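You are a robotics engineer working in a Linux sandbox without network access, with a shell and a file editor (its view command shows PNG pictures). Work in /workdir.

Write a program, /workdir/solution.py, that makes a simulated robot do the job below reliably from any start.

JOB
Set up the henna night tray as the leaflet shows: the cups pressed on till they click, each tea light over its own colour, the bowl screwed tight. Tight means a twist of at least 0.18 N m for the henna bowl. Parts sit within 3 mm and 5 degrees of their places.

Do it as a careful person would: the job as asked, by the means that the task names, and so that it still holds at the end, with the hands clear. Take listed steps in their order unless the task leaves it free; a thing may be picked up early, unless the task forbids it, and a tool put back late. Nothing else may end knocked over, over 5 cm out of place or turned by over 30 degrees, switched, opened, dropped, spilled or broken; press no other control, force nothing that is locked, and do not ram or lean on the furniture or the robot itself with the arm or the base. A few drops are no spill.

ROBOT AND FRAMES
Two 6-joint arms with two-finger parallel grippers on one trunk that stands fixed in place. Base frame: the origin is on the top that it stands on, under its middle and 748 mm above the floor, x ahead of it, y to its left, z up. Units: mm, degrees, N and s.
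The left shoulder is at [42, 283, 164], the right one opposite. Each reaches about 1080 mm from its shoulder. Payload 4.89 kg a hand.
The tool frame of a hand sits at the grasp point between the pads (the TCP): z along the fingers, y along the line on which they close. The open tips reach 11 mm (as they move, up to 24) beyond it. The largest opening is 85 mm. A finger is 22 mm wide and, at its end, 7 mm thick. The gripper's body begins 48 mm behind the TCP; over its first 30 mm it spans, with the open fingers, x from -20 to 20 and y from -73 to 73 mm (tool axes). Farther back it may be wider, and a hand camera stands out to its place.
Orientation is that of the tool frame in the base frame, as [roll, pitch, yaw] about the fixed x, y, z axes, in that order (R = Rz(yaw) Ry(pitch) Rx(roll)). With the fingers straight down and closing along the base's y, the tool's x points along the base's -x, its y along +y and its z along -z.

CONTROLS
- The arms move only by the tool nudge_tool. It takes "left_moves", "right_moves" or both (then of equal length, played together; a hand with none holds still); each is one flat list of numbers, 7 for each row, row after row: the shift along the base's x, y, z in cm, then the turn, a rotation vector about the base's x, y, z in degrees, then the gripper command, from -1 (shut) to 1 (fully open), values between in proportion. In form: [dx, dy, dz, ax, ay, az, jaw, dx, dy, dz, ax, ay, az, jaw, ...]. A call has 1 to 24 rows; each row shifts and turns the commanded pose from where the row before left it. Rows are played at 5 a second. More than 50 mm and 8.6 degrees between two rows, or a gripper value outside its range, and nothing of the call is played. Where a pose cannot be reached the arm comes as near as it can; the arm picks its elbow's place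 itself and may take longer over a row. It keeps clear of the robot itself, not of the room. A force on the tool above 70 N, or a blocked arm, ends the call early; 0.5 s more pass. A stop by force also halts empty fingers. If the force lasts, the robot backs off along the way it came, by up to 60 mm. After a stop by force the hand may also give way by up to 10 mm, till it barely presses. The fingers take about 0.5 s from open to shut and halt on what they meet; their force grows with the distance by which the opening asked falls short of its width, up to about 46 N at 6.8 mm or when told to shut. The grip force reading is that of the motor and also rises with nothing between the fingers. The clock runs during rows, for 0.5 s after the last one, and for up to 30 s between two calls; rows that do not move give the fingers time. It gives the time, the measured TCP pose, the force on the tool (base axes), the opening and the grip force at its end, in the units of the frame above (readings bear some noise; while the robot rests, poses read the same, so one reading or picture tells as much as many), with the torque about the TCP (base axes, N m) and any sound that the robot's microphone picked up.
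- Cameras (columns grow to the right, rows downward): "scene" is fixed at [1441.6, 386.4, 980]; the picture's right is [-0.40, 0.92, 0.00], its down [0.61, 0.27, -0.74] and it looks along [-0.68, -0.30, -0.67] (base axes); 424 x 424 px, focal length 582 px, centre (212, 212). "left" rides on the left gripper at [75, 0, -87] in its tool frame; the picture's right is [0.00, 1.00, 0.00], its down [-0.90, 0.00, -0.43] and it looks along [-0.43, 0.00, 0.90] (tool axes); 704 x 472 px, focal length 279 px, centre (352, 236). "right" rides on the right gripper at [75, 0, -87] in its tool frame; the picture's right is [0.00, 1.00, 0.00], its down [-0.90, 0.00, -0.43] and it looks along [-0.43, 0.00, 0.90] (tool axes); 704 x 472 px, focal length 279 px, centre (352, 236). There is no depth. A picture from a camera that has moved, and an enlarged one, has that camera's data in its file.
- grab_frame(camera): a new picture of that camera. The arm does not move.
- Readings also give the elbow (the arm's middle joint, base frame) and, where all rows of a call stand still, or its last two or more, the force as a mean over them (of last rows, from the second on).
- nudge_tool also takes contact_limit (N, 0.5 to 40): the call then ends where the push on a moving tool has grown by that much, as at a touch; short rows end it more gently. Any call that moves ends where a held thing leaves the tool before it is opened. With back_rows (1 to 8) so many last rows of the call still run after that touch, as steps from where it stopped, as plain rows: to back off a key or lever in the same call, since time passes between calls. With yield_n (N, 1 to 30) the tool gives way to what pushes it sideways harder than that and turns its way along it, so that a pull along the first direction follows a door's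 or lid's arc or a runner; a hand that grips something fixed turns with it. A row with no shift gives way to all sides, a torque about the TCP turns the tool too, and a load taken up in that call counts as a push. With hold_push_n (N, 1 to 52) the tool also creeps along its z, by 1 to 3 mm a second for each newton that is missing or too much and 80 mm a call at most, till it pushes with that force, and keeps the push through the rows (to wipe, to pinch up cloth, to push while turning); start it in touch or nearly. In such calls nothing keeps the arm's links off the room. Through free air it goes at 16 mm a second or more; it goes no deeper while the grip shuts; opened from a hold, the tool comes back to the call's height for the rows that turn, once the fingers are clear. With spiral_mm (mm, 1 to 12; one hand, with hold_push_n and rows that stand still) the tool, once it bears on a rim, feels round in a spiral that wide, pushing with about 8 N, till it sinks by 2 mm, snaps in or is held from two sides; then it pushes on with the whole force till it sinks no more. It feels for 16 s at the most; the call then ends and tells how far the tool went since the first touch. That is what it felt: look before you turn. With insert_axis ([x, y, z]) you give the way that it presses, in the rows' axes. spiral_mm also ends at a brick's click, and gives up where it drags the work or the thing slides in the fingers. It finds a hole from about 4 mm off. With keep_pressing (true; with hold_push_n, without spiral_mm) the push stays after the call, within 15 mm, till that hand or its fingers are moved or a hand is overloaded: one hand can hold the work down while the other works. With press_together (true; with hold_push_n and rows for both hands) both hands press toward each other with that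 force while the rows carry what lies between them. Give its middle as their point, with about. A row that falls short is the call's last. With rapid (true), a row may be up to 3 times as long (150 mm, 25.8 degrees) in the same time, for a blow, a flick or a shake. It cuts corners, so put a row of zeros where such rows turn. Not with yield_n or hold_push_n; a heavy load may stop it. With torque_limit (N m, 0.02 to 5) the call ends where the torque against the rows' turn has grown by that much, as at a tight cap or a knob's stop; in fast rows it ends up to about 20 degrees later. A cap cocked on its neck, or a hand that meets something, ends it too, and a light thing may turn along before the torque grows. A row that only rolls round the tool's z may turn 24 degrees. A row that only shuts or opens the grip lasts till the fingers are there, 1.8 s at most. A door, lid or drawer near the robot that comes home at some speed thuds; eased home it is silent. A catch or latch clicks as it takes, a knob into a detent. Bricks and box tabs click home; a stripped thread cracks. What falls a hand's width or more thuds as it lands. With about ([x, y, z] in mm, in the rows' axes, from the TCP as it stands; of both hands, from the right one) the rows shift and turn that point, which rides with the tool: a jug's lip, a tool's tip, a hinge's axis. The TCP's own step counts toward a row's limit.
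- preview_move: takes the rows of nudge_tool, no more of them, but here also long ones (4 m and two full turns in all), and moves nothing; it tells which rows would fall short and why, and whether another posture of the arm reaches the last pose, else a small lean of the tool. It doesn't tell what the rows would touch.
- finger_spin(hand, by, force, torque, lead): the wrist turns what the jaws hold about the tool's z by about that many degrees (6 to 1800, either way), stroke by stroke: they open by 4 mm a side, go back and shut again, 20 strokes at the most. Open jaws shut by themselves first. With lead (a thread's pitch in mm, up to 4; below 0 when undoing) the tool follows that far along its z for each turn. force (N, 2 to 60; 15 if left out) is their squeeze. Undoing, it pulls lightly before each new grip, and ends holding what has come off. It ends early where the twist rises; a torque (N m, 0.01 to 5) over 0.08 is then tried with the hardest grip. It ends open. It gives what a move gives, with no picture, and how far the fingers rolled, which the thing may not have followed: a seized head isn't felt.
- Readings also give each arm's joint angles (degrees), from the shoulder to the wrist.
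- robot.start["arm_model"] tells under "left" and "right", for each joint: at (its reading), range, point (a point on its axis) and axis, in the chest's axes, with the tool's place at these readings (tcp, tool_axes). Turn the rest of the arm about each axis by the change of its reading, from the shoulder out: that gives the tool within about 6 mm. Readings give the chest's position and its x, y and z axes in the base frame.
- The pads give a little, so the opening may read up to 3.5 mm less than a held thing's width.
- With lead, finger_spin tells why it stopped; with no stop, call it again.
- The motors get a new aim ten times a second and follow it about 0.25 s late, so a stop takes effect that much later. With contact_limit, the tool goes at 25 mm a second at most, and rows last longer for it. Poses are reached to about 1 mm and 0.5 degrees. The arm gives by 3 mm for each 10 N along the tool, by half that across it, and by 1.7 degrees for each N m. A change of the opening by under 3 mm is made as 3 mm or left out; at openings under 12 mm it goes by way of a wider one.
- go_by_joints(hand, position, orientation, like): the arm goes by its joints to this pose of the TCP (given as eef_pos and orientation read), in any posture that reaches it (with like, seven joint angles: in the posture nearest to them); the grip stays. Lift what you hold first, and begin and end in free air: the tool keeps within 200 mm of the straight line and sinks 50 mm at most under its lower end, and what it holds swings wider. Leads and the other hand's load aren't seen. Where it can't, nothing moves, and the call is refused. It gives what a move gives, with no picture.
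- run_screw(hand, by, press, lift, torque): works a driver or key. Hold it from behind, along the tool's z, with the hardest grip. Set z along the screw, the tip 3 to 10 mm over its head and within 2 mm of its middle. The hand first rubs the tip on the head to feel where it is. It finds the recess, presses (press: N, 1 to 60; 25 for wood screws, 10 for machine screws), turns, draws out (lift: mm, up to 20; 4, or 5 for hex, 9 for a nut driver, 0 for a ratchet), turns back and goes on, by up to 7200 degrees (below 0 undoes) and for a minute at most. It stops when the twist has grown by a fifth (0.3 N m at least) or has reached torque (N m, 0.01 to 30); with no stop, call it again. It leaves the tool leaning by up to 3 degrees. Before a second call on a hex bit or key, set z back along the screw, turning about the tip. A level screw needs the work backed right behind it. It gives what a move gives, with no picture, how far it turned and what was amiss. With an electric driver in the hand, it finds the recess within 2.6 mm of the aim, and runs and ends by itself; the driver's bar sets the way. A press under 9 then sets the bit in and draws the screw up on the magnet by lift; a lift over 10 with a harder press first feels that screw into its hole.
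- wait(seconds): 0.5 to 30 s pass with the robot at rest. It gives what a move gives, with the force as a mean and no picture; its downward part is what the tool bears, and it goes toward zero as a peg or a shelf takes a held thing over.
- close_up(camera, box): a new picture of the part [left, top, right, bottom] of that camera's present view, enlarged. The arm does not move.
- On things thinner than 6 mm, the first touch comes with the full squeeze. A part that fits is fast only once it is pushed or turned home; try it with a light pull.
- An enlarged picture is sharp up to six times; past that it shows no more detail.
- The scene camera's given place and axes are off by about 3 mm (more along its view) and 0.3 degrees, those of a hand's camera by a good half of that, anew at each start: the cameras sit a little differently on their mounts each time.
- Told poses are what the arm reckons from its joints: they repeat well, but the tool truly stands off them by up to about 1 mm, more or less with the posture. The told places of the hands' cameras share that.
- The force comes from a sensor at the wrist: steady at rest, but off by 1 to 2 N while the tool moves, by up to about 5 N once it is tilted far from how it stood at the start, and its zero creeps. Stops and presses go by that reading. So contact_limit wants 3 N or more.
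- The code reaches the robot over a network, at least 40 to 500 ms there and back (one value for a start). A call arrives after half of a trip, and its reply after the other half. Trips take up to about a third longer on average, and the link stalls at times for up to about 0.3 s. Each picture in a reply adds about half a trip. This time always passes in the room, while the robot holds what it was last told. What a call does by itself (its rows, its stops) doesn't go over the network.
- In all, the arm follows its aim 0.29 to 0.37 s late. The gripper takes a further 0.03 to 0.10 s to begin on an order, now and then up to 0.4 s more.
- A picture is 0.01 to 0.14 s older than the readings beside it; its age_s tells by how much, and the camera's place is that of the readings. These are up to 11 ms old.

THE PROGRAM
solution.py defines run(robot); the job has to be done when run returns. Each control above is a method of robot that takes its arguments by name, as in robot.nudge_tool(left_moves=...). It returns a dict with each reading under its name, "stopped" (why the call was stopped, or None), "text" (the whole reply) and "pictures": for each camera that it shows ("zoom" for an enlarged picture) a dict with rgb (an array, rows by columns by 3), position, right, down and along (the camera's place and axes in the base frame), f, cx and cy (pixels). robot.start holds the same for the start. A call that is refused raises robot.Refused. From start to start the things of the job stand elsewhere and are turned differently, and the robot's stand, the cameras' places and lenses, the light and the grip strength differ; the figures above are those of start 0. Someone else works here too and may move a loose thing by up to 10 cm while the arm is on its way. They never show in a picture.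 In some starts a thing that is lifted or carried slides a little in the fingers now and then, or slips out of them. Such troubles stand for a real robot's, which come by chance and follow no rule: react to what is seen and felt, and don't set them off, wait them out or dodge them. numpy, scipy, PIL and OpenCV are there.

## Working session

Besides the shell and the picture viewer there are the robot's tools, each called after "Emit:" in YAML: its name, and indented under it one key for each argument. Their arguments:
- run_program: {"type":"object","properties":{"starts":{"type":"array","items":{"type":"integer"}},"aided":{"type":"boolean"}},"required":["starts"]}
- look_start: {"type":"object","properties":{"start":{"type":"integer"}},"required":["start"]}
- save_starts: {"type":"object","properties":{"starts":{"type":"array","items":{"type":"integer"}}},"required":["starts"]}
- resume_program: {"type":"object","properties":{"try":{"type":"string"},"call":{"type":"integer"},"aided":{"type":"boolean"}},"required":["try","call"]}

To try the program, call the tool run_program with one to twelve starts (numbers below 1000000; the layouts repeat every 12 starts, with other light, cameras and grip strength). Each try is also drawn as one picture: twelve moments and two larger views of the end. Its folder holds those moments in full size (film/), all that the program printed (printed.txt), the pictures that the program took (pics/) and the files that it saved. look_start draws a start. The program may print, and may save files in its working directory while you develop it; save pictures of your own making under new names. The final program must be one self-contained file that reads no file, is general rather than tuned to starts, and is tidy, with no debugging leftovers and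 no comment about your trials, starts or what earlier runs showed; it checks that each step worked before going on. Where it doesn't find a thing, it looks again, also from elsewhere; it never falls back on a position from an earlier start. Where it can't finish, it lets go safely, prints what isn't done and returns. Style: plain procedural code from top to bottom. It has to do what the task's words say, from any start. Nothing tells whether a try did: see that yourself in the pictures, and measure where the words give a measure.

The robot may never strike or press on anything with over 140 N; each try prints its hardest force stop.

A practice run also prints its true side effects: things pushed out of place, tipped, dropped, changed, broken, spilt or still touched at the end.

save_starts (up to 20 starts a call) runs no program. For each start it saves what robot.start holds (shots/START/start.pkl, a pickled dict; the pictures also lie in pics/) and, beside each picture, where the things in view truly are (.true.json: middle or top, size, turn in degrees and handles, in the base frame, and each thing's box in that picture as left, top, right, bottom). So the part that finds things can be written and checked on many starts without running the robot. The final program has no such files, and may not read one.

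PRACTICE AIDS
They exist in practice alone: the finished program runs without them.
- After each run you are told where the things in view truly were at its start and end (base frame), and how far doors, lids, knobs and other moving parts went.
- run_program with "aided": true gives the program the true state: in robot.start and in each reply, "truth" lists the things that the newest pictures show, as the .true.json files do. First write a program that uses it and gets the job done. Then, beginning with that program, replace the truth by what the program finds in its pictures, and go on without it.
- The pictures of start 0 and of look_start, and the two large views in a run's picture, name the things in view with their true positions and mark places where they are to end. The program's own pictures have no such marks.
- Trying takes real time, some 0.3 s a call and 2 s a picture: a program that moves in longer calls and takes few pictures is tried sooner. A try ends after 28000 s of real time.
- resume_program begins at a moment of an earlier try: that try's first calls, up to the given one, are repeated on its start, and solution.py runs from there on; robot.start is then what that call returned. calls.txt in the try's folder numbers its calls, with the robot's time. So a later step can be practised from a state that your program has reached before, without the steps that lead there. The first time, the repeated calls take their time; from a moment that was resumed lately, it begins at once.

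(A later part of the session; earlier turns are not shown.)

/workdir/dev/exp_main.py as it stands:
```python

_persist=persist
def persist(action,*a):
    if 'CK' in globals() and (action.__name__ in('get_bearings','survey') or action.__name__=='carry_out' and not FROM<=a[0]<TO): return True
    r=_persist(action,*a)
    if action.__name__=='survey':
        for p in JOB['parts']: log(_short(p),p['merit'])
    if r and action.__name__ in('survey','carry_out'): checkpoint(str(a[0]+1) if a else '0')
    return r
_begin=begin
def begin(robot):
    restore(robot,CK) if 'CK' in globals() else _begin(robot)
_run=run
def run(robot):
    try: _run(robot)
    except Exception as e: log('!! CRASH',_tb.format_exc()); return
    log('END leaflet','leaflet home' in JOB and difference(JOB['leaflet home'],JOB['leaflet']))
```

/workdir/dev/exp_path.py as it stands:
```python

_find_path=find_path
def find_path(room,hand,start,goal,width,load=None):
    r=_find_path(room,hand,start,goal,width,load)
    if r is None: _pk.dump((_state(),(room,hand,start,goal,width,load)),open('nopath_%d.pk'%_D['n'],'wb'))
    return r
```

```bash
cd /workdir && grep -nE "fit_tray|spot_tray|measure_tray|calibrate|> pick|> line_up|overlook" runs/058_start250/log.txt | head -40 | cut -c1-200; grep -E "^\[(6[89]|7[0-5]) " runs/058_start241/log.txt | cut -c1-260
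```

```text
3:[5 v3 5s r7] = spot_tray (v1, [450, 0, 0], 600) -> ([534.0, -24.0, 0.0] t0.0/0 y87.0, 0.69)  
4:[5 v3 5s r9] = spot_tray (v2, [450, 0, 0], 600) -> ([537.0, -21.0, 0.0] t0.0/0 y87.0, 0.73)  
5:[5 v3 5s r12] = spot_tray (v3, [450, 0, 0], 600) -> ([531.0, -21.0, 0.0] t0.0/0 y87.0, 0.78)  
6:[5 v3 5s r15] > calibrate_hand (left)
9:[8 v4 22s r24] = spot_tray (v4, [531.0, -21.0, 0.0], 300) -> ([480.0, -6.0, 0.0] t0.0/0 y87.0, 0.71) borne 0.67 
10:[8 v4 22s r24] = fit_tray (v4, [480.0, -6.0, 0.0] t0.0/0 y87.0) -> ([476.8, -4.8, -4.8] t0.0/85 y85.8, 0.89) borne 0.89 
12:[10 v5 26s r27] = spot_tray (v5, [476.8, -4.77, -4.76], 300) -> ([479.8, -7.8, -4.8] t0.0/0 y85.8, 0.71)  
13:[10 v5 26s r27] = fit_tray (v5, [479.8, -7.8, -4.8] t0.0/0 y85.8) -> ([479.9, -5.3, -2.9] t0.0/139 y85.8, 0.88) borne 0.88 
15:[12 v6 31s r30] = spot_tray (v6, [479.86, -5.32, -2.89], 300) -> ([482.9, -2.3, -2.9] t0.0/0 y85.8, 0.70)  
16:[12 v6 31s r30] = fit_tray (v6, [482.9, -2.3, -2.9] t0.0/0 y85.8) -> ([480.8, -2.0, -4.4] t0.0/153 y85.8, 0.84) borne 0.84 
18:[14 v7 35s r33] = spot_tray (v7, [480.79, -2.0, -4.37], 300) -> ([480.8, 1.0, -4.4] t0.0/0 y85.8, 0.64)  
19:[14 v7 35s r33] = fit_tray (v7, [480.8, 1.0, -4.4] t0.0/0 y85.8) -> ([479.5, 0.2, -4.2] t0.0/-171 y85.9, 0.89) borne 0.89 
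20:[14 v7 35s r33] = calibrate (left, ((v4, [476.8, -4.8, -4.8] t0.0/85 y85.8), (v5, [479.9, -5.3, -2.9] t0.0/139 y85.8), (v6, [480.8, -2.0, -4.4] t0.0/153 y85.8), (v7, [479.5, 0.2, -4.2] t0.0/-171 y8
22:[16 v8 40s r36] = spot_tray (v8, [478.2, -2.48, -2.87], 200) -> ([479.2, -4.5, -2.9] t0.0/0 y86.0, 0.70)  
23:[16 v8 40s r36] = fit_tray (v8, [479.2, -4.5, -2.9] t0.0/0 y86.0) -> ([482.6, -1.8, 1.1] t0.0/136 y85.8, 0.90) borne 0.90 
24:[16 v8 40s r36] = calibrate (scene, ((v8, [482.6, -1.8, 1.1] t0.0/136 y85.8))) -> None borne 0.90 
25:[17 v9 40s r37] > calibrate_hand (right)
27:[19 v10 46s r41] = spot_tray (v10, [478.2, -2.48, -2.87], 300) -> ([478.2, -2.5, -2.9] t0.0/0 y86.0, 0.62)  
28:[19 v10 46s r41] = fit_tray (v10, [478.2, -2.5, -2.9] t0.0/0 y86.0) -> ([477.6, 0.1, -0.1] t0.0/169 y86.4, 0.84) borne 0.84 
30:[21 v11 50s r44] = spot_tray (v11, [477.58, 0.1, -0.15], 300) -> ([477.6, 0.1, -0.1] t0.0/0 y86.4, 0.68)  
31:[21 v11 50s r44] = fit_tray (v11, [477.6, 0.1, -0.1] t0.0/0 y86.4) -> ([476.8, 0.6, -0.7] t0.0/-80 y86.4, 0.86) borne 0.86 
33:[23 v12 54s r47] = spot_tray (v12, [476.79, 0.6, -0.67], 300) -> ([476.8, -2.4, -0.7] t0.0/0 y86.4, 0.72)  
34:[23 v12 54s r47] = fit_tray (v12, [476.8, -2.4, -0.7] t0.0/0 y86.4) -> ([476.3, -2.5, -0.6] t0.0/164 y86.4, 0.90) borne 0.90 
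36:[25 v13 59s r50] = spot_tray (v13, [476.3, -2.46, -0.58], 300) -> ([476.3, -2.5, -0.6] t0.0/0 y86.4, 0.69)  
37:[25 v13 59s r50] = fit_tray (v13, [476.3, -2.5, -0.6] t0.0/0 y86.4) -> ([477.8, -1.9, -0.0] t0.0/130 y86.4, 0.88) borne 0.88 
38:[25 v13 59s r51] = calibrate (right, ((v10, [477.6, 0.1, -0.1] t0.0/169 y86.4), (v11, [476.8, 0.6, -0.7] t0.0/-80 y86.4), (v12, [476.3, -2.5, -0.6] t0.0/164 y86.4), (v13, [477.8, -1.9, -0.0] t0.0/1
39:[25 v13 59s r53] > overlook ([587.9, 256.78, -4.27], 230)
42:[30 v16 69s r60] = overlook ([587.9, 256.78, -4.27], 230) -> (v14, v15, v16) borne 0.82 
43:[30 v16 69s r60] > overlook ([514.5, -319.22, -4.27], 230)
48:[37 v19 86s r72] = overlook ([514.5, -319.22, -4.27], 230) -> (v17, v18, v19)  
69:[37 v19 86s r292] > pick (<cup  loose [358.6, -234.4, -3.7] t17.9/174 y158.5>, left, [-0.0, -0.0, 34.0] t180.0/90 y-165.0)
76:[43 v21 128s r316] > line_up (<cup  held [358.1, -234.2, -3.9] t17.6/174 y158.5>, [69.3, 69.3, 0.0] t0.0/0 y0.0)
78:[45 v22 133s r322] = measure_tray (v22) -> None borne 0.67 [478.2, -2.5, -2.7] t0.0/172 y86.0
87:[51 v23 140s r330] = measure_tray (v23) -> None borne 0.87 [478.3, -2.5, -2.6] t0.0/172 y86.0
98:[56 v23 150s r339] > pick (<cup  loose [409.2, -311.4, -0.1] t0.1/74 y-0.0>, left, [0.0, -0.0, 34.0] t180.0/90 y45.0)
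105:[62 v25 161s r349] > line_up (<cup  held [408.3, -311.6, -0.3] t0.0/50 y-0.0>, [-69.3, 69.3, 0.0] t0.0/0 y0.0)
107:[64 v26 166s r356] = measure_tray (v26) -> None borne 0.66 [478.1, -2.5, -2.3] t0.0/171 y86.0
116:[70 v27 174s r365] = measure_tray (v27) -> None borne 0.85 [478.0, -2.2, -2.3] t0.0/171 y86.0
141:[89 v31 217s r419] > pick (<cup  loose [480.7, -395.3, -0.1] t0.0/75 y-0.0>, right, [0.0, -0.0, 34.0] t180.0/90 y165.0)
149:[96 v33 233s r433] > line_up (<cup  held [480.7, -394.1, -0.3] t0.0/163 y0.0>, [-69.3, -69.3, 0.0] t0.0/0 y0.0)
[68 v26 171s r372] = measure_tray (v26) -> None borne 0.66 [462.5, 58.5, 0.1] t0.0/7 y-90.6
[68 v26 171s r372] = measure_grip (<cup  held [282.7, -159.9, -5.4] t0.0/180 y-0.0>, v26) -> None borne 0.87 [0.4, -1.1, 36.7] t177.0/103 y-165.2
[69 v26 172s r373]    . nudge_ l 2  [531.8, 126.3, 49.1] [177.0, 0.8, 134.4] F [0.4, 0.8, 0.0] Mz 0.01 w 47.5 42.8 
[70 v26 174s r375]    . nudge_ l 3 {'contact_limit': 5} [531.9, 126.1, 40.2] [177.0, 0.9, 134.4] F [-0.1, 0.1, 0.4] Mz 0.02 w 47.5 43.1 
[71 v26 176s r377]    . nudge_ l 6 {'contact_limit': 5} [532.2, 126.1, 37.7] [177.0, 0.8, 134.4] F [0.5, 0.0, 1.2] Mz 0.01 w 47.5 42.4 ['stopped in row 5 (left hand): TOUCH']
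[71 v26 176s r377] LOWER [0.56 0.08 0.88]
[71 v26 176s r377] > let_go (left, set)
[72 v26 177s r378]    . nudge_ l 1  [532.2, 126.1, 37.7] [177.0, 0.8, 134.4] F [0.4, 0.4, 0.6] Mz 0.02 w 66.5 0.2 
[73 v26 178s r379]    . nudge_ l 4  [531.7, 126.4, 77.5] [177.0, 0.9, 134.4] F [0.2, 1.0, -0.3] Mz -0.01 w 66.5 0.1 
[75 v28 178s r381] = spot_tray (v28, [462.47, 58.52, 0.11], 280) -> ([458.5, 54.5, 0.1] t0.0/0 y-90.6, 0.42) borne 0.11 
[75 v28 178s r382] = fit_tray (v28, [458.5, 54.5, 0.1] t0.0/0 y-90.6) -> ([456.8, 52.0, -0.1] t0.0/-165 y-90.5, 0.84) borne 0.84 
[75 v28 178s r382] = measure_tray (v27) -> None  [456.8, 52.0, -0.1] t0.0/-165 y-90.5
[75 v28 178s r382] SEAT True cup [ 0.09 -0.16  0.91] 0.0 0.9
[75 v28 178s r382] > press_cup (<cup  set [526.7, 120.6, 0.8] t0.0/-174 y-60.5>)
```

Emit:
run_program:
  starts: [251,252,253,254,255,256,257,258,259,260,261,262]

```text
start 251: the program ran to its end; ended at 940 s after 401 calls; force stops 0; side effects: none; picture: runs/059_start251/film.png
truly, at the start (base frame, mm): henna tray middle [352.0, -62.0, 46.0], turned 134.0 degrees; turned pillar middle [74.0, 191.0, 38.0], turned 138.0 degrees; cone carrier middle [206.0, 167.0, 16.0], turned 168.0 degrees; domed lid middle [589.0, -89.0, 26.0], turned -129.0 degrees; bridal henna cone middle [136.0, 28.0, 67.0], turned 138.0 degrees; tea light middle [575.0, -254.0, 15.0], turned -14.0 degrees; bridal henna cone middle [99.0, 62.0, 67.0], turned 138.0 degrees; tea light middle [735.0, -223.0, 15.0], turned 46.0 degrees; bridal henna cone middle [61.0, 95.0, 67.0], turned 138.0 degrees; tea light middle [637.0, -155.0, 15.0], turned -112.0 degrees; bridal henna cone middle [24.0, 128.0, 67.0], turned 138.0 degrees; tea light middle [491.0, -185.0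, 15.0], turned -40.0 degrees; henna bowl middle [160.0, 281.0, 27.0], turned 48.0 degrees; candle cup middle [575.0, -390.0, 19.0], turned 25.0 degrees; candle cup middle [500.0, -320.0, 19.0], turned 123.0 degrees; candle cup middle [408.0, -294.0, 16.0], turned 7.0 degrees
truly, at the end (base frame, mm): henna tray middle [347.0, -64.0, 46.0], turned 135.0 degrees; turned pillar middle [347.0, -63.0, 35.0], turned 102.0 degrees; cone carrier middle [346.0, -64.0, 75.0], turned 135.0 degrees; domed lid middle [347.0, -63.0, 137.0], turned -114.0 degrees; bridal henna cone middle [384.0, -100.0, 64.0], turned 138.0 degrees; tea light middle [249.0, -64.0, 28.0], turned 120.0 degrees; bridal henna cone middle [384.0, -26.0, 64.0], turned -135.0 degrees; tea light middle [347.0, -162.0, 28.0], turned 91.0 degrees; bridal henna cone middle [310.0, -25.0, 64.0], turned 108.0 degrees; tea light middle [445.0, -63.0, 28.0], turned -172.0 degrees; bridal henna cone middle [310.0, -99.0, 64.0], turned -102.0 degrees; tea light middle [347.0, 34.0, 28.0], turned -55.0 degrees; henna bowl middle [347.0, -64.0, 104.0], turned -6.0 degrees; candle cup middle [347.0, -162.0, 16.0], turned 12.0 degrees; candle cup middle [347.0, 34.0, 16.0], turned 63.0 degrees; candle cup middle [445.0, -64.0, 16.0], turned 167.0 degrees
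Setback: the lid is no longer where it was.

start 252: the simulator could not run this start; take another

start 253: the program ran to its end; ended at 975 s after 405 calls; force stops 0; side effects: none; picture: runs/059_start253/film.png
truly, at the start (base frame, mm): henna tray middle [463.0, 58.0, 45.0], turned 89.0 degrees; turned pillar middle [493.0, 428.0, 37.0], turned 88.0 degrees; cone carrier middle [558.0, 310.0, 15.0], turned 118.0 degrees; domed lid middle [586.0, -155.0, 25.0], turned 89.0 degrees; bridal henna cone middle [407.0, 277.0, 66.0], turned 88.0 degrees; tea light middle [458.0, -232.0, 14.0], turned 89.0 degrees; bridal henna cone middle [409.0, 327.0, 66.0], turned 88.0 degrees; tea light middle [547.0, -346.0, 14.0], turned -152.0 degrees; bridal henna cone middle [411.0, 377.0, 66.0], turned 88.0 degrees; tea light middle [602.0, -237.0, 14.0], turned 154.0 degrees; bridal henna cone middle [413.0, 427.0, 66.0], turned 88.0 degrees; tea light middle [514.0, -175.0, 14.0], turned 174.0 degrees; henna bowl middle [603.0, 496.0, 21.0], turned 175.0 degrees; candle cup middle [379.0, -333.0, 18.0], turned -1.0 degrees; candle cup middle [365.0, -221.0, 18.0], turned 107.0 degrees; candle cup middle [283.0, -160.0, 10.0], turned 65.0 degrees
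truly, at the end (base frame, mm): henna tray middle [459.0, 58.0, 45.0], turned 89.0 degrees; turned pillar middle [459.0, 58.0, 34.0], turned 52.0 degrees; cone carrier middle [459.0, 58.0, 74.0], turned 88.0 degrees; domed lid middle [459.0, 59.0, 136.0], turned 115.0 degrees; bridal henna cone middle [458.0, 5.0, 63.0], turned 103.0 degrees; tea light middle [526.0, -13.0, 27.0], turned 119.0 degrees; bridal henna cone middle [511.0, 57.0, 63.0], turned 176.0 degrees; tea light middle [388.0, -10.0, 27.0], turned 177.0 degrees; bridal henna cone middle [460.0, 111.0, 63.0], turned 86.0 degrees; tea light middle [391.0, 129.0, 27.0], turned 123.0 degrees; bridal henna cone middle [407.0, 60.0, 63.0], turned 131.0 degrees; tea light middle [529.0, 125.0, 27.0], turned -98.0 degrees; henna bowl middle [459.0, 58.0, 103.0], turned 87.0 degrees; candle cup middle [388.0, -10.0, 15.0], turned 12.0 degrees; candle cup middle [530.0, 126.0, 15.0], turned 29.0 degrees; candle cup middle [526.0, -13.0, 15.0], turned 93.0 degrees
Setback: the cup is no longer where it was.
Setback: the bowl does not go down into its place.

start 254: the simulator could not run this start; take another

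start 255: the simulator could not run this start; take another

start 256: the program ran to its end; ended at 912 s after 381 calls; force stops 0; side effects: none; picture: runs/059_start256/film.png
truly, at the start (base frame, mm): henna tray middle [358.0, 28.0, 37.0], turned 47.0 degrees; turned pillar middle [612.0, 297.0, 30.0], turned 47.0 degrees; cone carrier middle [586.0, 165.0, 8.0], turned 77.0 degrees; domed lid middle [308.0, -208.0, 18.0], turned 49.0 degrees; bridal henna cone middle [448.0, 237.0, 59.0], turned 47.0 degrees; tea light middle [161.0, -183.0, 7.0], turned 49.0 degrees; bridal henna cone middle [482.0, 274.0, 59.0], turned 47.0 degrees; tea light middle [209.0, -346.0, 7.0], turned -115.0 degrees; bridal henna cone middle [516.0, 311.0, 59.0], turned 47.0 degrees; tea light middle [238.0, -250.0, 7.0], turned 49.0 degrees; bridal henna cone middle [550.0, 348.0, 59.0], turned 47.0 degrees; tea light middle [212.0, -125.0, 7.0], turned 49.0 degrees; henna bowl middle [763.0, 250.0, 13.0], turned -178.0 degrees; candle cup middle [30.0, -179.0, 11.0], turned -166.0 degrees; candle cup middle [115.0, -140.0, 11.0], turned 66.0 degrees; candle cup middle [137.0, -45.0, 11.0], turned 63.0 degrees
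truly, at the end (base frame, mm): henna tray middle [355.0, 26.0, 37.0], turned 47.0 degrees; turned pillar middle [355.0, 26.0, 26.0], turned 10.0 degrees; cone carrier middle [355.0, 25.0, 66.0], turned 47.0 degrees; domed lid middle [356.0, 25.0, 128.0], turned 66.0 degrees; bridal henna cone middle [391.0, 63.0, 56.0], turned -130.0 degrees; tea light middle [350.0, 124.0, 20.0], turned 173.0 degrees; bridal henna cone middle [316.0, 61.0, 56.0], turned 110.0 degrees; tea light middle [453.0, 29.0, 20.0], turned -82.0 degrees; bridal henna cone middle [319.0, -12.0, 56.0], turned 50.0 degrees; tea light middle [358.0, -72.0, 20.0], turned 156.0 degrees; bridal henna cone middle [394.0, -10.0, 56.0], turned 95.0 degrees; tea light middle [257.0, 21.0, 20.0], turned 36.0 degrees; henna bowl middle [355.0, 26.0, 95.0], turned -135.0 degrees; candle cup middle [453.0, 29.0, 8.0], turned 136.0 degrees; candle cup middle [257.0, 22.0, 8.0], turned 22.0 degrees; candle cup middle [351.0, 124.0, 8.0], turned 51.0 degrees
Setback: the right hand did not arrive (stopped in row 12 (right hand): the held thing left the tool; the commanded pose is now the measured one).

start 257: the program ran to its end; ended at 812 s after 319 calls; force stops 0; side effects: none; picture: runs/059_start257/film.png
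truly, at the start (base frame, mm): henna tray middle [368.0, 48.0, 41.0], turned 39.0 degrees; turned pillar middle [677.0, 248.0, 33.0], turned 37.0 degrees; cone carrier middle [629.0, 122.0, 11.0], turned 67.0 degrees; domed lid middle [302.0, -186.0, 21.0], turned 138.0 degrees; bridal henna cone middle [506.0, 217.0, 62.0], turned 37.0 degrees; tea light middle [152.0, -136.0, 10.0], turned 67.0 degrees; bridal henna cone middle [545.0, 248.0, 62.0], turned 37.0 degrees; tea light middle [188.0, -301.0, 10.0], turned -90.0 degrees; bridal henna cone middle [585.0, 278.0, 62.0], turned 37.0 degrees; tea light middle [227.0, -226.0, 10.0], turned 35.0 degrees; bridal henna cone middle [625.0, 308.0, 62.0], turned 37.0 degrees; tea light middle [240.0, -140.0, 10.0], turned -78.0 degrees; henna bowl middle [749.0, 146.0, 22.0], turned -53.0 degrees; candle cup middle [52.0, -146.0, 14.0], turned 53.0 degrees; candle cup middle [99.0, -93.0, 14.0], turned -51.0 degrees; candle cup middle [193.0, -36.0, 14.0], turned -72.0 degrees
truly, at the end (base frame, mm): henna tray middle [367.0, 47.0, 41.0], turned 40.0 degrees; turned pillar middle [367.0, 47.0, 30.0], turned 4.0 degrees; cone carrier middle [366.0, 47.0, 70.0], turned 40.0 degrees; domed lid middle [367.0, 46.0, 132.0], turned 163.0 degrees; bridal henna cone middle [405.0, 81.0, 59.0], turned -132.0 degrees; tea light middle [375.0, 145.0, 23.0], turned 47.0 degrees; bridal henna cone middle [332.0, 86.0, 59.0], turned 108.0 degrees; tea light middle [464.0, 39.0, 23.0], turned -95.0 degrees; bridal henna cone middle [327.0, 13.0, 59.0], turned 47.0 degrees; tea light middle [359.0, -51.0, 23.0], turned 149.0 degrees; bridal henna cone middle [398.0, 7.0, 59.0], turned 92.0 degrees; tea light middle [269.0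, 56.0, 23.0], turned -128.0 degrees; henna bowl middle [367.0, 47.0, 99.0], turned -66.0 degrees; candle cup middle [358.0, -51.0, 11.0], turned -176.0 degrees; candle cup middle [269.0, 55.0, 11.0], turned -55.0 degrees; candle cup middle [375.0, 145.0, 11.0], turned -77.0 degrees

start 258: the program ran to its end; ended at 905 s after 372 calls; force stops 0; side effects: none; picture: runs/059_start258/film.png
truly, at the start (base frame, mm): henna tray middle [502.0, 59.0, 46.0], turned 97.0 degrees; turned pillar middle [468.0, 419.0, 38.0], turned 94.0 degrees; cone carrier middle [608.0, 304.0, 16.0], turned 178.0 degrees; domed lid middle [638.0, -137.0, 26.0], turned -145.0 degrees; bridal henna cone middle [399.0, 259.0, 67.0], turned 94.0 degrees; tea light middle [531.0, -235.0, 15.0], turned -20.0 degrees; bridal henna cone middle [395.0, 309.0, 67.0], turned 94.0 degrees; tea light middle [464.0, -237.0, 15.0], turned -59.0 degrees; bridal henna cone middle [392.0, 359.0, 67.0], turned 94.0 degrees; tea light middle [606.0, -234.0, 15.0], turned 94.0 degrees; bridal henna cone middle [389.0, 408.0, 67.0], turned 94.0 degrees; tea light middle [520.0, -168.0, 15.0], turned -49.0 degrees; henna bowl middle [311.0, 420.0, 22.0], turned 35.0 degrees; candle cup middle [431.0, -323.0, 19.0], turned 4.0 degrees; candle cup middle [392.0, -251.0, 19.0], turned -180.0 degrees; candle cup middle [366.0, -174.0, 16.0], turned -25.0 degrees
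truly, at the end (base frame, mm): henna tray middle [569.0, 70.0, 46.0], turned 97.0 degrees; turned pillar middle [569.0, 69.0, 35.0], turned 56.0 degrees; cone carrier middle [569.0, 70.0, 75.0], turned -173.0 degrees; domed lid middle [570.0, 70.0, 137.0], turned -123.0 degrees; bridal henna cone middle [576.0, 17.0, 64.0], turned 130.0 degrees; tea light middle [491.0, 130.0, 28.0], turned -59.0 degrees; bridal henna cone middle [622.0, 77.0, 64.0], turned -170.0 degrees; tea light middle [508.0, -7.0, 28.0], turned -68.0 degrees; bridal henna cone middle [565.0, 122.0, 64.0], turned -79.0 degrees; tea light middle [646.0, 8.0, 28.0], turned -155.0 degrees; bridal henna cone middle [517.0, 64.0, 64.0], turned 160.0 degrees; tea light middle [630.0, 147.0, 28.0], turned 32.0 degrees; henna bowl middle [569.0, 70.0, 104.0], turned -77.0 degrees; candle cup middle [509.0, -7.0, 16.0], turned -34.0 degrees; candle cup middle [492.0, 130.0, 16.0], turned -68.0 degrees; candle cup middle [630.0, 146.0, 16.0], turned -63.0 degrees
Setback: the part is not in the fingers.

start 259: the program ran to its end; ended at 895 s after 332 calls; force stops 0; side effects: ht cone1 is still touched; picture: runs/059_start259/film.png
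truly, at the start (base frame, mm): henna tray middle [341.0, 43.0, 41.0], turned 48.0 degrees; turned pillar middle [603.0, 307.0, 33.0], turned 48.0 degrees; cone carrier middle [631.0, 148.0, 11.0], turned 159.0 degrees; domed lid middle [302.0, -182.0, 21.0], turned -114.0 degrees; bridal henna cone middle [440.0, 244.0, 62.0], turned 48.0 degrees; tea light middle [173.0, -229.0, 10.0], turned 150.0 degrees; bridal henna cone middle [474.0, 281.0, 62.0], turned 48.0 degrees; tea light middle [186.0, -362.0, 10.0], turned -58.0 degrees; bridal henna cone middle [507.0, 319.0, 62.0], turned 48.0 degrees; tea light middle [264.0, -257.0, 10.0], turned -160.0 degrees; bridal henna cone middle [540.0, 356.0, 62.0], turned 48.0 degrees; tea light middle [229.0, -146.0, 10.0], turned 23.0 degrees; henna bowl middle [697.0, 266.0, 22.0], turned 55.0 degrees; candle cup middle [49.0, -189.0, 14.0], turned -42.0 degrees; candle cup middle [68.0, -103.0, 14.0], turned 128.0 degrees; candle cup middle [124.0, -20.0, 10.0], turned -149.0 degrees
truly, at the end (base frame, mm): henna tray middle [341.0, 41.0, 41.0], turned 48.0 degrees; turned pillar middle [340.0, 42.0, 30.0], turned -8.0 degrees; cone carrier middle [341.0, 41.0, 70.0], turned 138.0 degrees; domed lid middle [341.0, 41.0, 132.0], turned -96.0 degrees; bridal henna cone middle [376.0, 81.0, 59.0], turned -114.0 degrees; tea light middle [346.0, -57.0, 23.0], turned -101.0 degrees; bridal henna cone middle [473.0, 281.0, 133.0], turned 48.0 degrees; tea light middle [438.0, 47.0, 23.0], turned 5.0 degrees; bridal henna cone middle [507.0, 319.0, 62.0], turned 48.0 degrees; tea light middle [335.0, 139.0, 23.0], turned -37.0 degrees; bridal henna cone middle [540.0, 356.0, 62.0], turned 48.0 degrees; henna bowl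 middle [341.0, 41.0, 99.0], turned 52.0 degrees; candle cup middle [346.0, -57.0, 11.0], turned 80.0 degrees; candle cup middle [335.0, 139.0, 11.0], turned 64.0 degrees; candle cup middle [438.0, 47.0, 11.0], turned -150.0 degrees; cone board middle [565.0, 233.0, 23.0], turned 48.0 degrees

start 260: the simulator could not run this start; take another

start 261: the program ran to its end; ended at 865 s after 348 calls; force stops 0; side effects: none; picture: runs/059_start261/film.png
truly, at the start (base frame, mm): henna tray middle [384.0, 23.0, 45.0], turned 44.0 degrees; turned pillar middle [653.0, 253.0, 37.0], turned 67.0 degrees; cone carrier middle [618.0, 122.0, 15.0], turned -29.0 degrees; domed lid middle [292.0, -212.0, 25.0], turned 36.0 degrees; bridal henna cone middle [467.0, 239.0, 66.0], turned 45.0 degrees; tea light middle [176.0, -169.0, 14.0], turned 3.0 degrees; bridal henna cone middle [502.0, 274.0, 66.0], turned 45.0 degrees; tea light middle [121.0, -308.0, 14.0], turned 139.0 degrees; bridal henna cone middle [538.0, 309.0, 66.0], turned 45.0 degrees; tea light middle [209.0, -218.0, 14.0], turned 119.0 degrees; bridal henna cone middle [573.0, 344.0, 66.0], turned 45.0 degrees; tea light middle [280.0, -134.0, 14.0], turned -70.0 degrees; henna bowl middle [747.0, 188.0, 26.0], turned 51.0 degrees; candle cup middle [45.0, -139.0, 18.0], turned -54.0 degrees; candle cup middle [108.0, -93.0, 18.0], turned -54.0 degrees; candle cup middle [165.0, -19.0, 18.0], turned -50.0 degrees
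truly, at the end (base frame, mm): henna tray middle [382.0, 25.0, 45.0], turned 44.0 degrees; turned pillar middle [381.0, 25.0, 34.0], turned 35.0 degrees; cone carrier middle [382.0, 25.0, 74.0], turned -46.0 degrees; domed lid middle [382.0, 25.0, 136.0], turned 65.0 degrees; bridal henna cone middle [418.0, 60.0, 63.0], turned -121.0 degrees; tea light middle [384.0, 123.0, 27.0], turned 107.0 degrees; bridal henna cone middle [346.0, 61.0, 63.0], turned 103.0 degrees; tea light middle [479.0, 24.0, 27.0], turned -132.0 degrees; bridal henna cone middle [345.0, -12.0, 63.0], turned 44.0 degrees; tea light middle [380.0, -72.0, 27.0], turned -137.0 degrees; bridal henna cone middle [417.0, -11.0, 63.0], turned 89.0 degrees; tea light middle [284.0, 27.0, 27.0], turned -131.0 degrees; henna bowl middle [382.0, 25.0, 103.0], turned -4.0 degrees; candle cup middle [480.0, 24.0, 15.0], turned -114.0 degrees; candle cup middle [284.0, 27.0, 15.0], turned -54.0 degrees; candle cup middle [383.0, 123.0, 15.0], turned -110.0 degrees

start 262: the program ran to its end; ended at 765 s after 341 calls; force stops 0; side effects: none; picture: runs/059_start262/film.png
truly, at the start (base frame, mm): henna tray middle [531.0, -22.0, 40.0], turned 86.0 degrees; turned pillar middle [544.0, 341.0, 32.0], turned 86.0 degrees; cone carrier middle [605.0, 221.0, 10.0], turned 116.0 degrees; domed lid middle [604.0, -216.0, 20.0], turned 78.0 degrees; bridal henna cone middle [452.0, 192.0, 61.0], turned 86.0 degrees; tea light middle [504.0, -306.0, 9.0], turned -128.0 degrees; bridal henna cone middle [456.0, 242.0, 61.0], turned 86.0 degrees; tea light middle [597.0, -413.0, 9.0], turned 26.0 degrees; bridal henna cone middle [460.0, 292.0, 61.0], turned 86.0 degrees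; tea light middle [627.0, -333.0, 9.0], turned -57.0 degrees; bridal henna cone middle [464.0, 342.0, 61.0], turned 86.0 degrees; tea light middle [522.0, -224.0, 9.0], turned 29.0 degrees; henna bowl middle [714.0, 388.0, 16.0], turned -43.0 degrees; candle cup middle [402.0, -388.0, 13.0], turned -4.0 degrees; candle cup middle [408.0, -311.0, 13.0], turned -4.0 degrees; candle cup middle [354.0, -233.0, 9.0], turned -163.0 degrees
truly, at the end (base frame, mm): henna tray middle [529.0, -21.0, 40.0], turned 86.0 degrees; turned pillar middle [529.0, -20.0, 29.0], turned 48.0 degrees; cone carrier middle [529.0, -21.0, 69.0], turned 86.0 degrees; domed lid middle [530.0, -20.0, 131.0], turned 101.0 degrees; bridal henna cone middle [533.0, 32.0, 58.0], turned 67.0 degrees; tea light middle [465.0, 53.0, 22.0], turned -12.0 degrees; bridal henna cone middle [476.0, -16.0, 58.0], turned 156.0 degrees; tea light middle [603.0, 44.0, 22.0], turned 127.0 degrees; bridal henna cone middle [524.0, -72.0, 58.0], turned 97.0 degrees; tea light middle [593.0, -94.0, 22.0], turned 59.0 degrees; bridal henna cone middle [582.0, -24.0, 58.0], turned 171.0 degrees; tea light middle [455.0, -84.0, 22.0], turned -36.0 degrees; henna bowl middle [529.0, -21.0, 98.0], turned -145.0 degrees; candle cup middle [603.0, 44.0, 10.0], turned -53.0 degrees; candle cup middle [455.0, -85.0, 10.0], turned 82.0 degrees; candle cup middle [465.0, 53.0, 10.0], turned -129.0 degrees
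```

```bash
cd /workdir && tail -4 runs/059_start259/log.txt | cut -c1-200; grep -m1 -B3 '!! ' runs/059_start259/log.txt | cut -c1-200; grep -B22 -A22 "does not go down" runs/059_start253/log.txt | cut -c1-230 | head -48; grep -m6 "spot_tray" runs/059_start258/log.txt | cut -c1-140
```

```text
    if _time.time()-_D['t0']>2100: raise RuntimeError('dev time guard')
                                   ^^^^^^^^^^^^^^^^^^^^^^^^^^^^^^^^^^^^
RuntimeError: dev time guard

[331 v85 893s r2097]    . nudge_ r 1  [474.8, 281.2, 120.7] [179.9, 0.0, -135.2] F [-0.4, -0.4, 3.2] Mz -0.02 w 22.4 20.7 
[332 v85 895s r2100]    . nudge_ r 6  [473.9, 280.9, 191.9] [179.9, 0.1, -135.2] F [0.1, -0.4, -0.8] Mz -0.05 w 22.4 20.0 
[332 v85 895s r2100] > line_up (<cone green held [474.0, 281.2, 0.9] t0.1/32 y-0.0>, [0.0, 52.0, 0.0] t0.0/0 y90.0)
[332 v85 895s r2100] !! line_up RuntimeError('dev time guard') Traceback (most recent call last):
[5 v3 4s r9] = spot_tray (v1, [450, 0, 0], 600) -> ([498.0, 48.0, 0.0] t0.0/0 y-81.0, 0.70)  
[5 v3 4s r13] = spot_tray (v2, [450, 0, 0], 600) -> ([501.0, 54.0, 0.0] t0.0/0 y-84.0, 0.75)  
[5 v3 4s r17] = spot_tray (v3, [450, 0, 0], 600) -> ([504.0, 60.0, 0.0] t0.0/0 y-84.0, 0.79)  
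[8 v4 20s r35] = spot_tray (v4, [504.0, 60.0, 0.0], 300) -> ([573.0, 69.0, 0.0] t0.0/0 y-84.0, 0.74) borne 0.57 
[10 v5 24s r41] = spot_tray (v5, [569.13, 70.02, 7.08], 300) -> ([572.1, 70.0, 7.1] t0.0/0 y-83.4, 0.72)  
[12 v6 29s r46] = spot_tray (v6, [570.41, 69.99, 7.35], 300) -> ([570.4, 70.0, 7.4] t0.0/0 y-83.4, 0.73)  
```

```bash
cd /workdir && sed -i 's/>2100/>6000/' dev/hooks.py && n=$(grep -n "> line_up (<bowl" runs/059_start253/log.txt | head -1 | cut -d: -f1); sed -n "$n,+32p" runs/059_start253/log.txt | cut -c1-235 | sed 's/stopped in row//; s/contact_limit/cl/'
```

```text
[273 v87 620s r1284] > line_up (<bowl  held [597.7, 480.0, 10.7] t60.7/73 y49.0>, [0.0, 0.0, 80.0] t0.0/0 y0.0)
[274 v87 626s r1295]    . nudge_ l 24  [463.4, 57.4, 149.5] [180.0, 0.2, 168.5] F [0.4, -0.6, -1.8] Mz -0.02 w 53.9 46.1 
[275 v87 627s r1297]    . nudge_ l 1  [463.4, 57.5, 149.8] [180.0, 0.2, 168.6] F [0.6, -0.7, -1.7] Mz -0.02 w 53.9 46.4 
[276 v88 627s r1298] = measure_tray (v88) -> None borne 0.93 [462.9, 58.9, 3.4] t0.0/-84 y-90.7
[276 v88 627s r1298] = measure_grip (<bowl  held [597.7, 480.0, 10.7] t60.7/73 y49.0>, v88) -> None borne 0.94 [1.7, 0.5, 42.5] t179.7/-157 y-175.5
[277 v88 628s r1302]    . nudge_ l 3  [464.4, 59.1, 138.4] [180.0, 0.2, 169.1] F [0.6, -0.9, -2.0] Mz -0.01 w 53.9 46.4 
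[278 v88 630s r1305]    . nudge_ l 3 {'cl': 5} [464.4, 58.4, 136.1] [180.0, 0.3, 169.1] F [0.6, -0.5, -0.8] Mz -0.01 w 53.9 46.4 [' 3 (left hand): TOUCH']
[279 v88 631s r1310]    . nudge_ l 11 {'cl': 5} [464.4, 58.4, 136.1] [180.0, 0.2, 169.0] F [0.5, -0.6, -0.5] Mz -0.02 w 53.9 45.6 [' 4 (left hand): TOUCH']
[280 v88 633s r1315]    . nudge_ l 11 {'cl': 9} [464.4, 58.3, 136.1] [180.0, 0.2, 169.1] F [0.3, -0.6, -0.3] Mz -0.02 w 53.9 46.7 [' 5 (left hand): TOUCH']
[281 v88 637s r1333]    . nudge_ l 3 {'hold_push_n': 8, 'spiral_mm': 1.5, 'insert_axis': [0, 0, -1]} [462.8, 59.1, 131.2] [-179.9, 0.0, 168.8] F [0.2, -1.0, -0.1] Mz -0.04 w 53.9 46.0 ['the left tool went since the first touch: [-1.7, 
[282 v88 638s r1338]    . nudge_ l 3  [462.7, 58.9, 134.1] [-179.9, 0.0, 168.8] F [0.9, -0.4, -2.2] Mz -0.04 w 53.9 45.8 
[283 v88 640s r1343]    . nudge_ l 9 {'cl': 5} [463.0, 58.7, 130.9] [-179.9, 0.0, 168.8] F [0.8, -0.9, -0.5] Mz -0.01 w 53.9 46.0 [' 5 (left hand): TOUCH']
[284 v88 657s r1411]    . nudge_ l 3 {'hold_push_n': 8, 'spiral_mm': 2.5, 'insert_axis': [0, 0, -1]} [462.3, 57.0, 131.4] [-179.9, 0.5, 168.0] F [6.7, -3.5, 4.3] Mz -0.02 w 53.9 46.2 ['the left tool went since the first touch: [-0.6, -
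[285 v88 658s r1415]    . nudge_ l 3  [460.8, 57.6, 131.1] [180.0, 0.4, 168.6] F [5.9, -1.4, -2.1] Mz -0.01 w 53.9 46.1 
[286 v88 660s r1421]    . nudge_ l 7 {'cl': 5} [460.8, 57.8, 131.1] [-179.9, 0.4, 168.6] F [4.1, -2.3, -1.6] Mz -0.02 w 53.9 46.3 [' 4 (left hand): TOUCH']
[287 v88 661s r1425]    . nudge_ l 3  [459.8, 58.4, 148.4] [-180.0, -0.1, 168.6] F [1.0, -0.8, -2.4] Mz -0.04 w 53.9 46.5 
[287 v88 661s r1425] > back_off (left)
[288 v88 664s r1430]    . nudge_ l 10 {'cl': 15} [459.6, 58.5, 193.6] [-180.0, 0.0, 168.6] F [0.9, -0.4, -2.3] Mz -0.03 w 53.9 46.1 
[288 v88 664s r1430] > back_off (right)
[288 v88 664s r1430] > line_up (<bowl  held [597.7, 480.0, 10.7] t60.7/73 y49.0>, [0.0, 0.0, 80.0] t0.0/0 y0.0)
[289 v88 666s r1433]    . nudge_ l 5  [463.9, 58.2, 149.2] [-180.0, 0.0, 169.1] F [0.6, -0.7, -2.0] Mz -0.02 w 53.9 46.5 
[290 v89 666s r1434] = measure_tray (v89) -> None borne 0.93 [461.0, 58.2, 3.4] t0.0/-85 y-91.1
[290 v89 666s r1434] = measure_grip (<bowl  held [597.7, 480.0, 10.7] t60.7/73 y49.0>, v89) -> None borne 0.96 [0.7, 0.4, 44.1] t179.7/-157 y-175.5
[291 v89 667s r1437]    . nudge_ l 2  [460.8, 57.5, 140.4] [180.0, 0.0, 168.6] F [0.7, -1.0, -1.3] Mz -0.03 w 53.9 46.2 
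[292 v89 669s r1440]    . nudge_ l 3 {'cl': 5} [460.5, 57.4, 132.3] [180.0, 0.0, 168.6] F [0.8, -1.2, -1.6] Mz -0.03 w 53.9 46.3 
[293 v89 670s r1446]    . nudge_ l 7 {'cl': 5} [461.1, 57.2, 131.1] [180.0, -0.1, 168.6] F [0.9, -0.5, -0.4] Mz -0.02 w 53.9 46.2 [' 3 (left hand): TOUCH']
[293 v89 670s r1446] LOWER [-0.43 -0.61  3.59]
[293 v89 670s r1446] > let_go (left, set)
[294 v89 671s r1448]    . nudge_ l 1  [461.0, 57.3, 131.1] [-179.9, 0.4, 168.6] F [0.9, -0.7, -0.5] Mz -0.01 w 73.1 0.0 
[295 v89 672s r1449]    . nudge_ l 4  [461.1, 57.5, 171.4] [-179.9, 0.4, 168.6] F [1.1, -0.6, -1.0] Mz -0.04 w 73.1 0.1 
[296 v90 672s r1450] = measure_tray (v90) -> None borne 0.91 [460.8, 57.8, 3.5] t0.0/-85 y-91.1
[296 v90 672s r1450] SEAT True bowl [-0.01 -0.21  3.64] 0.0 0.91
[296 v90 672s r1450] > screw_bowl (<bowl  set [460.7, 57.6, 87.1] t0.0/-85 y-16.1>)
```

```bash
cd /workdir && ./mk && cp solution.py dev/final_e.py && rm -rf dev/src_e && cp -r src dev/src_e && ./mk dev/hooks.py dev/exp_main.py dev/exp_path.py
```

```text
2152 solution.py
2247 solution.py
```

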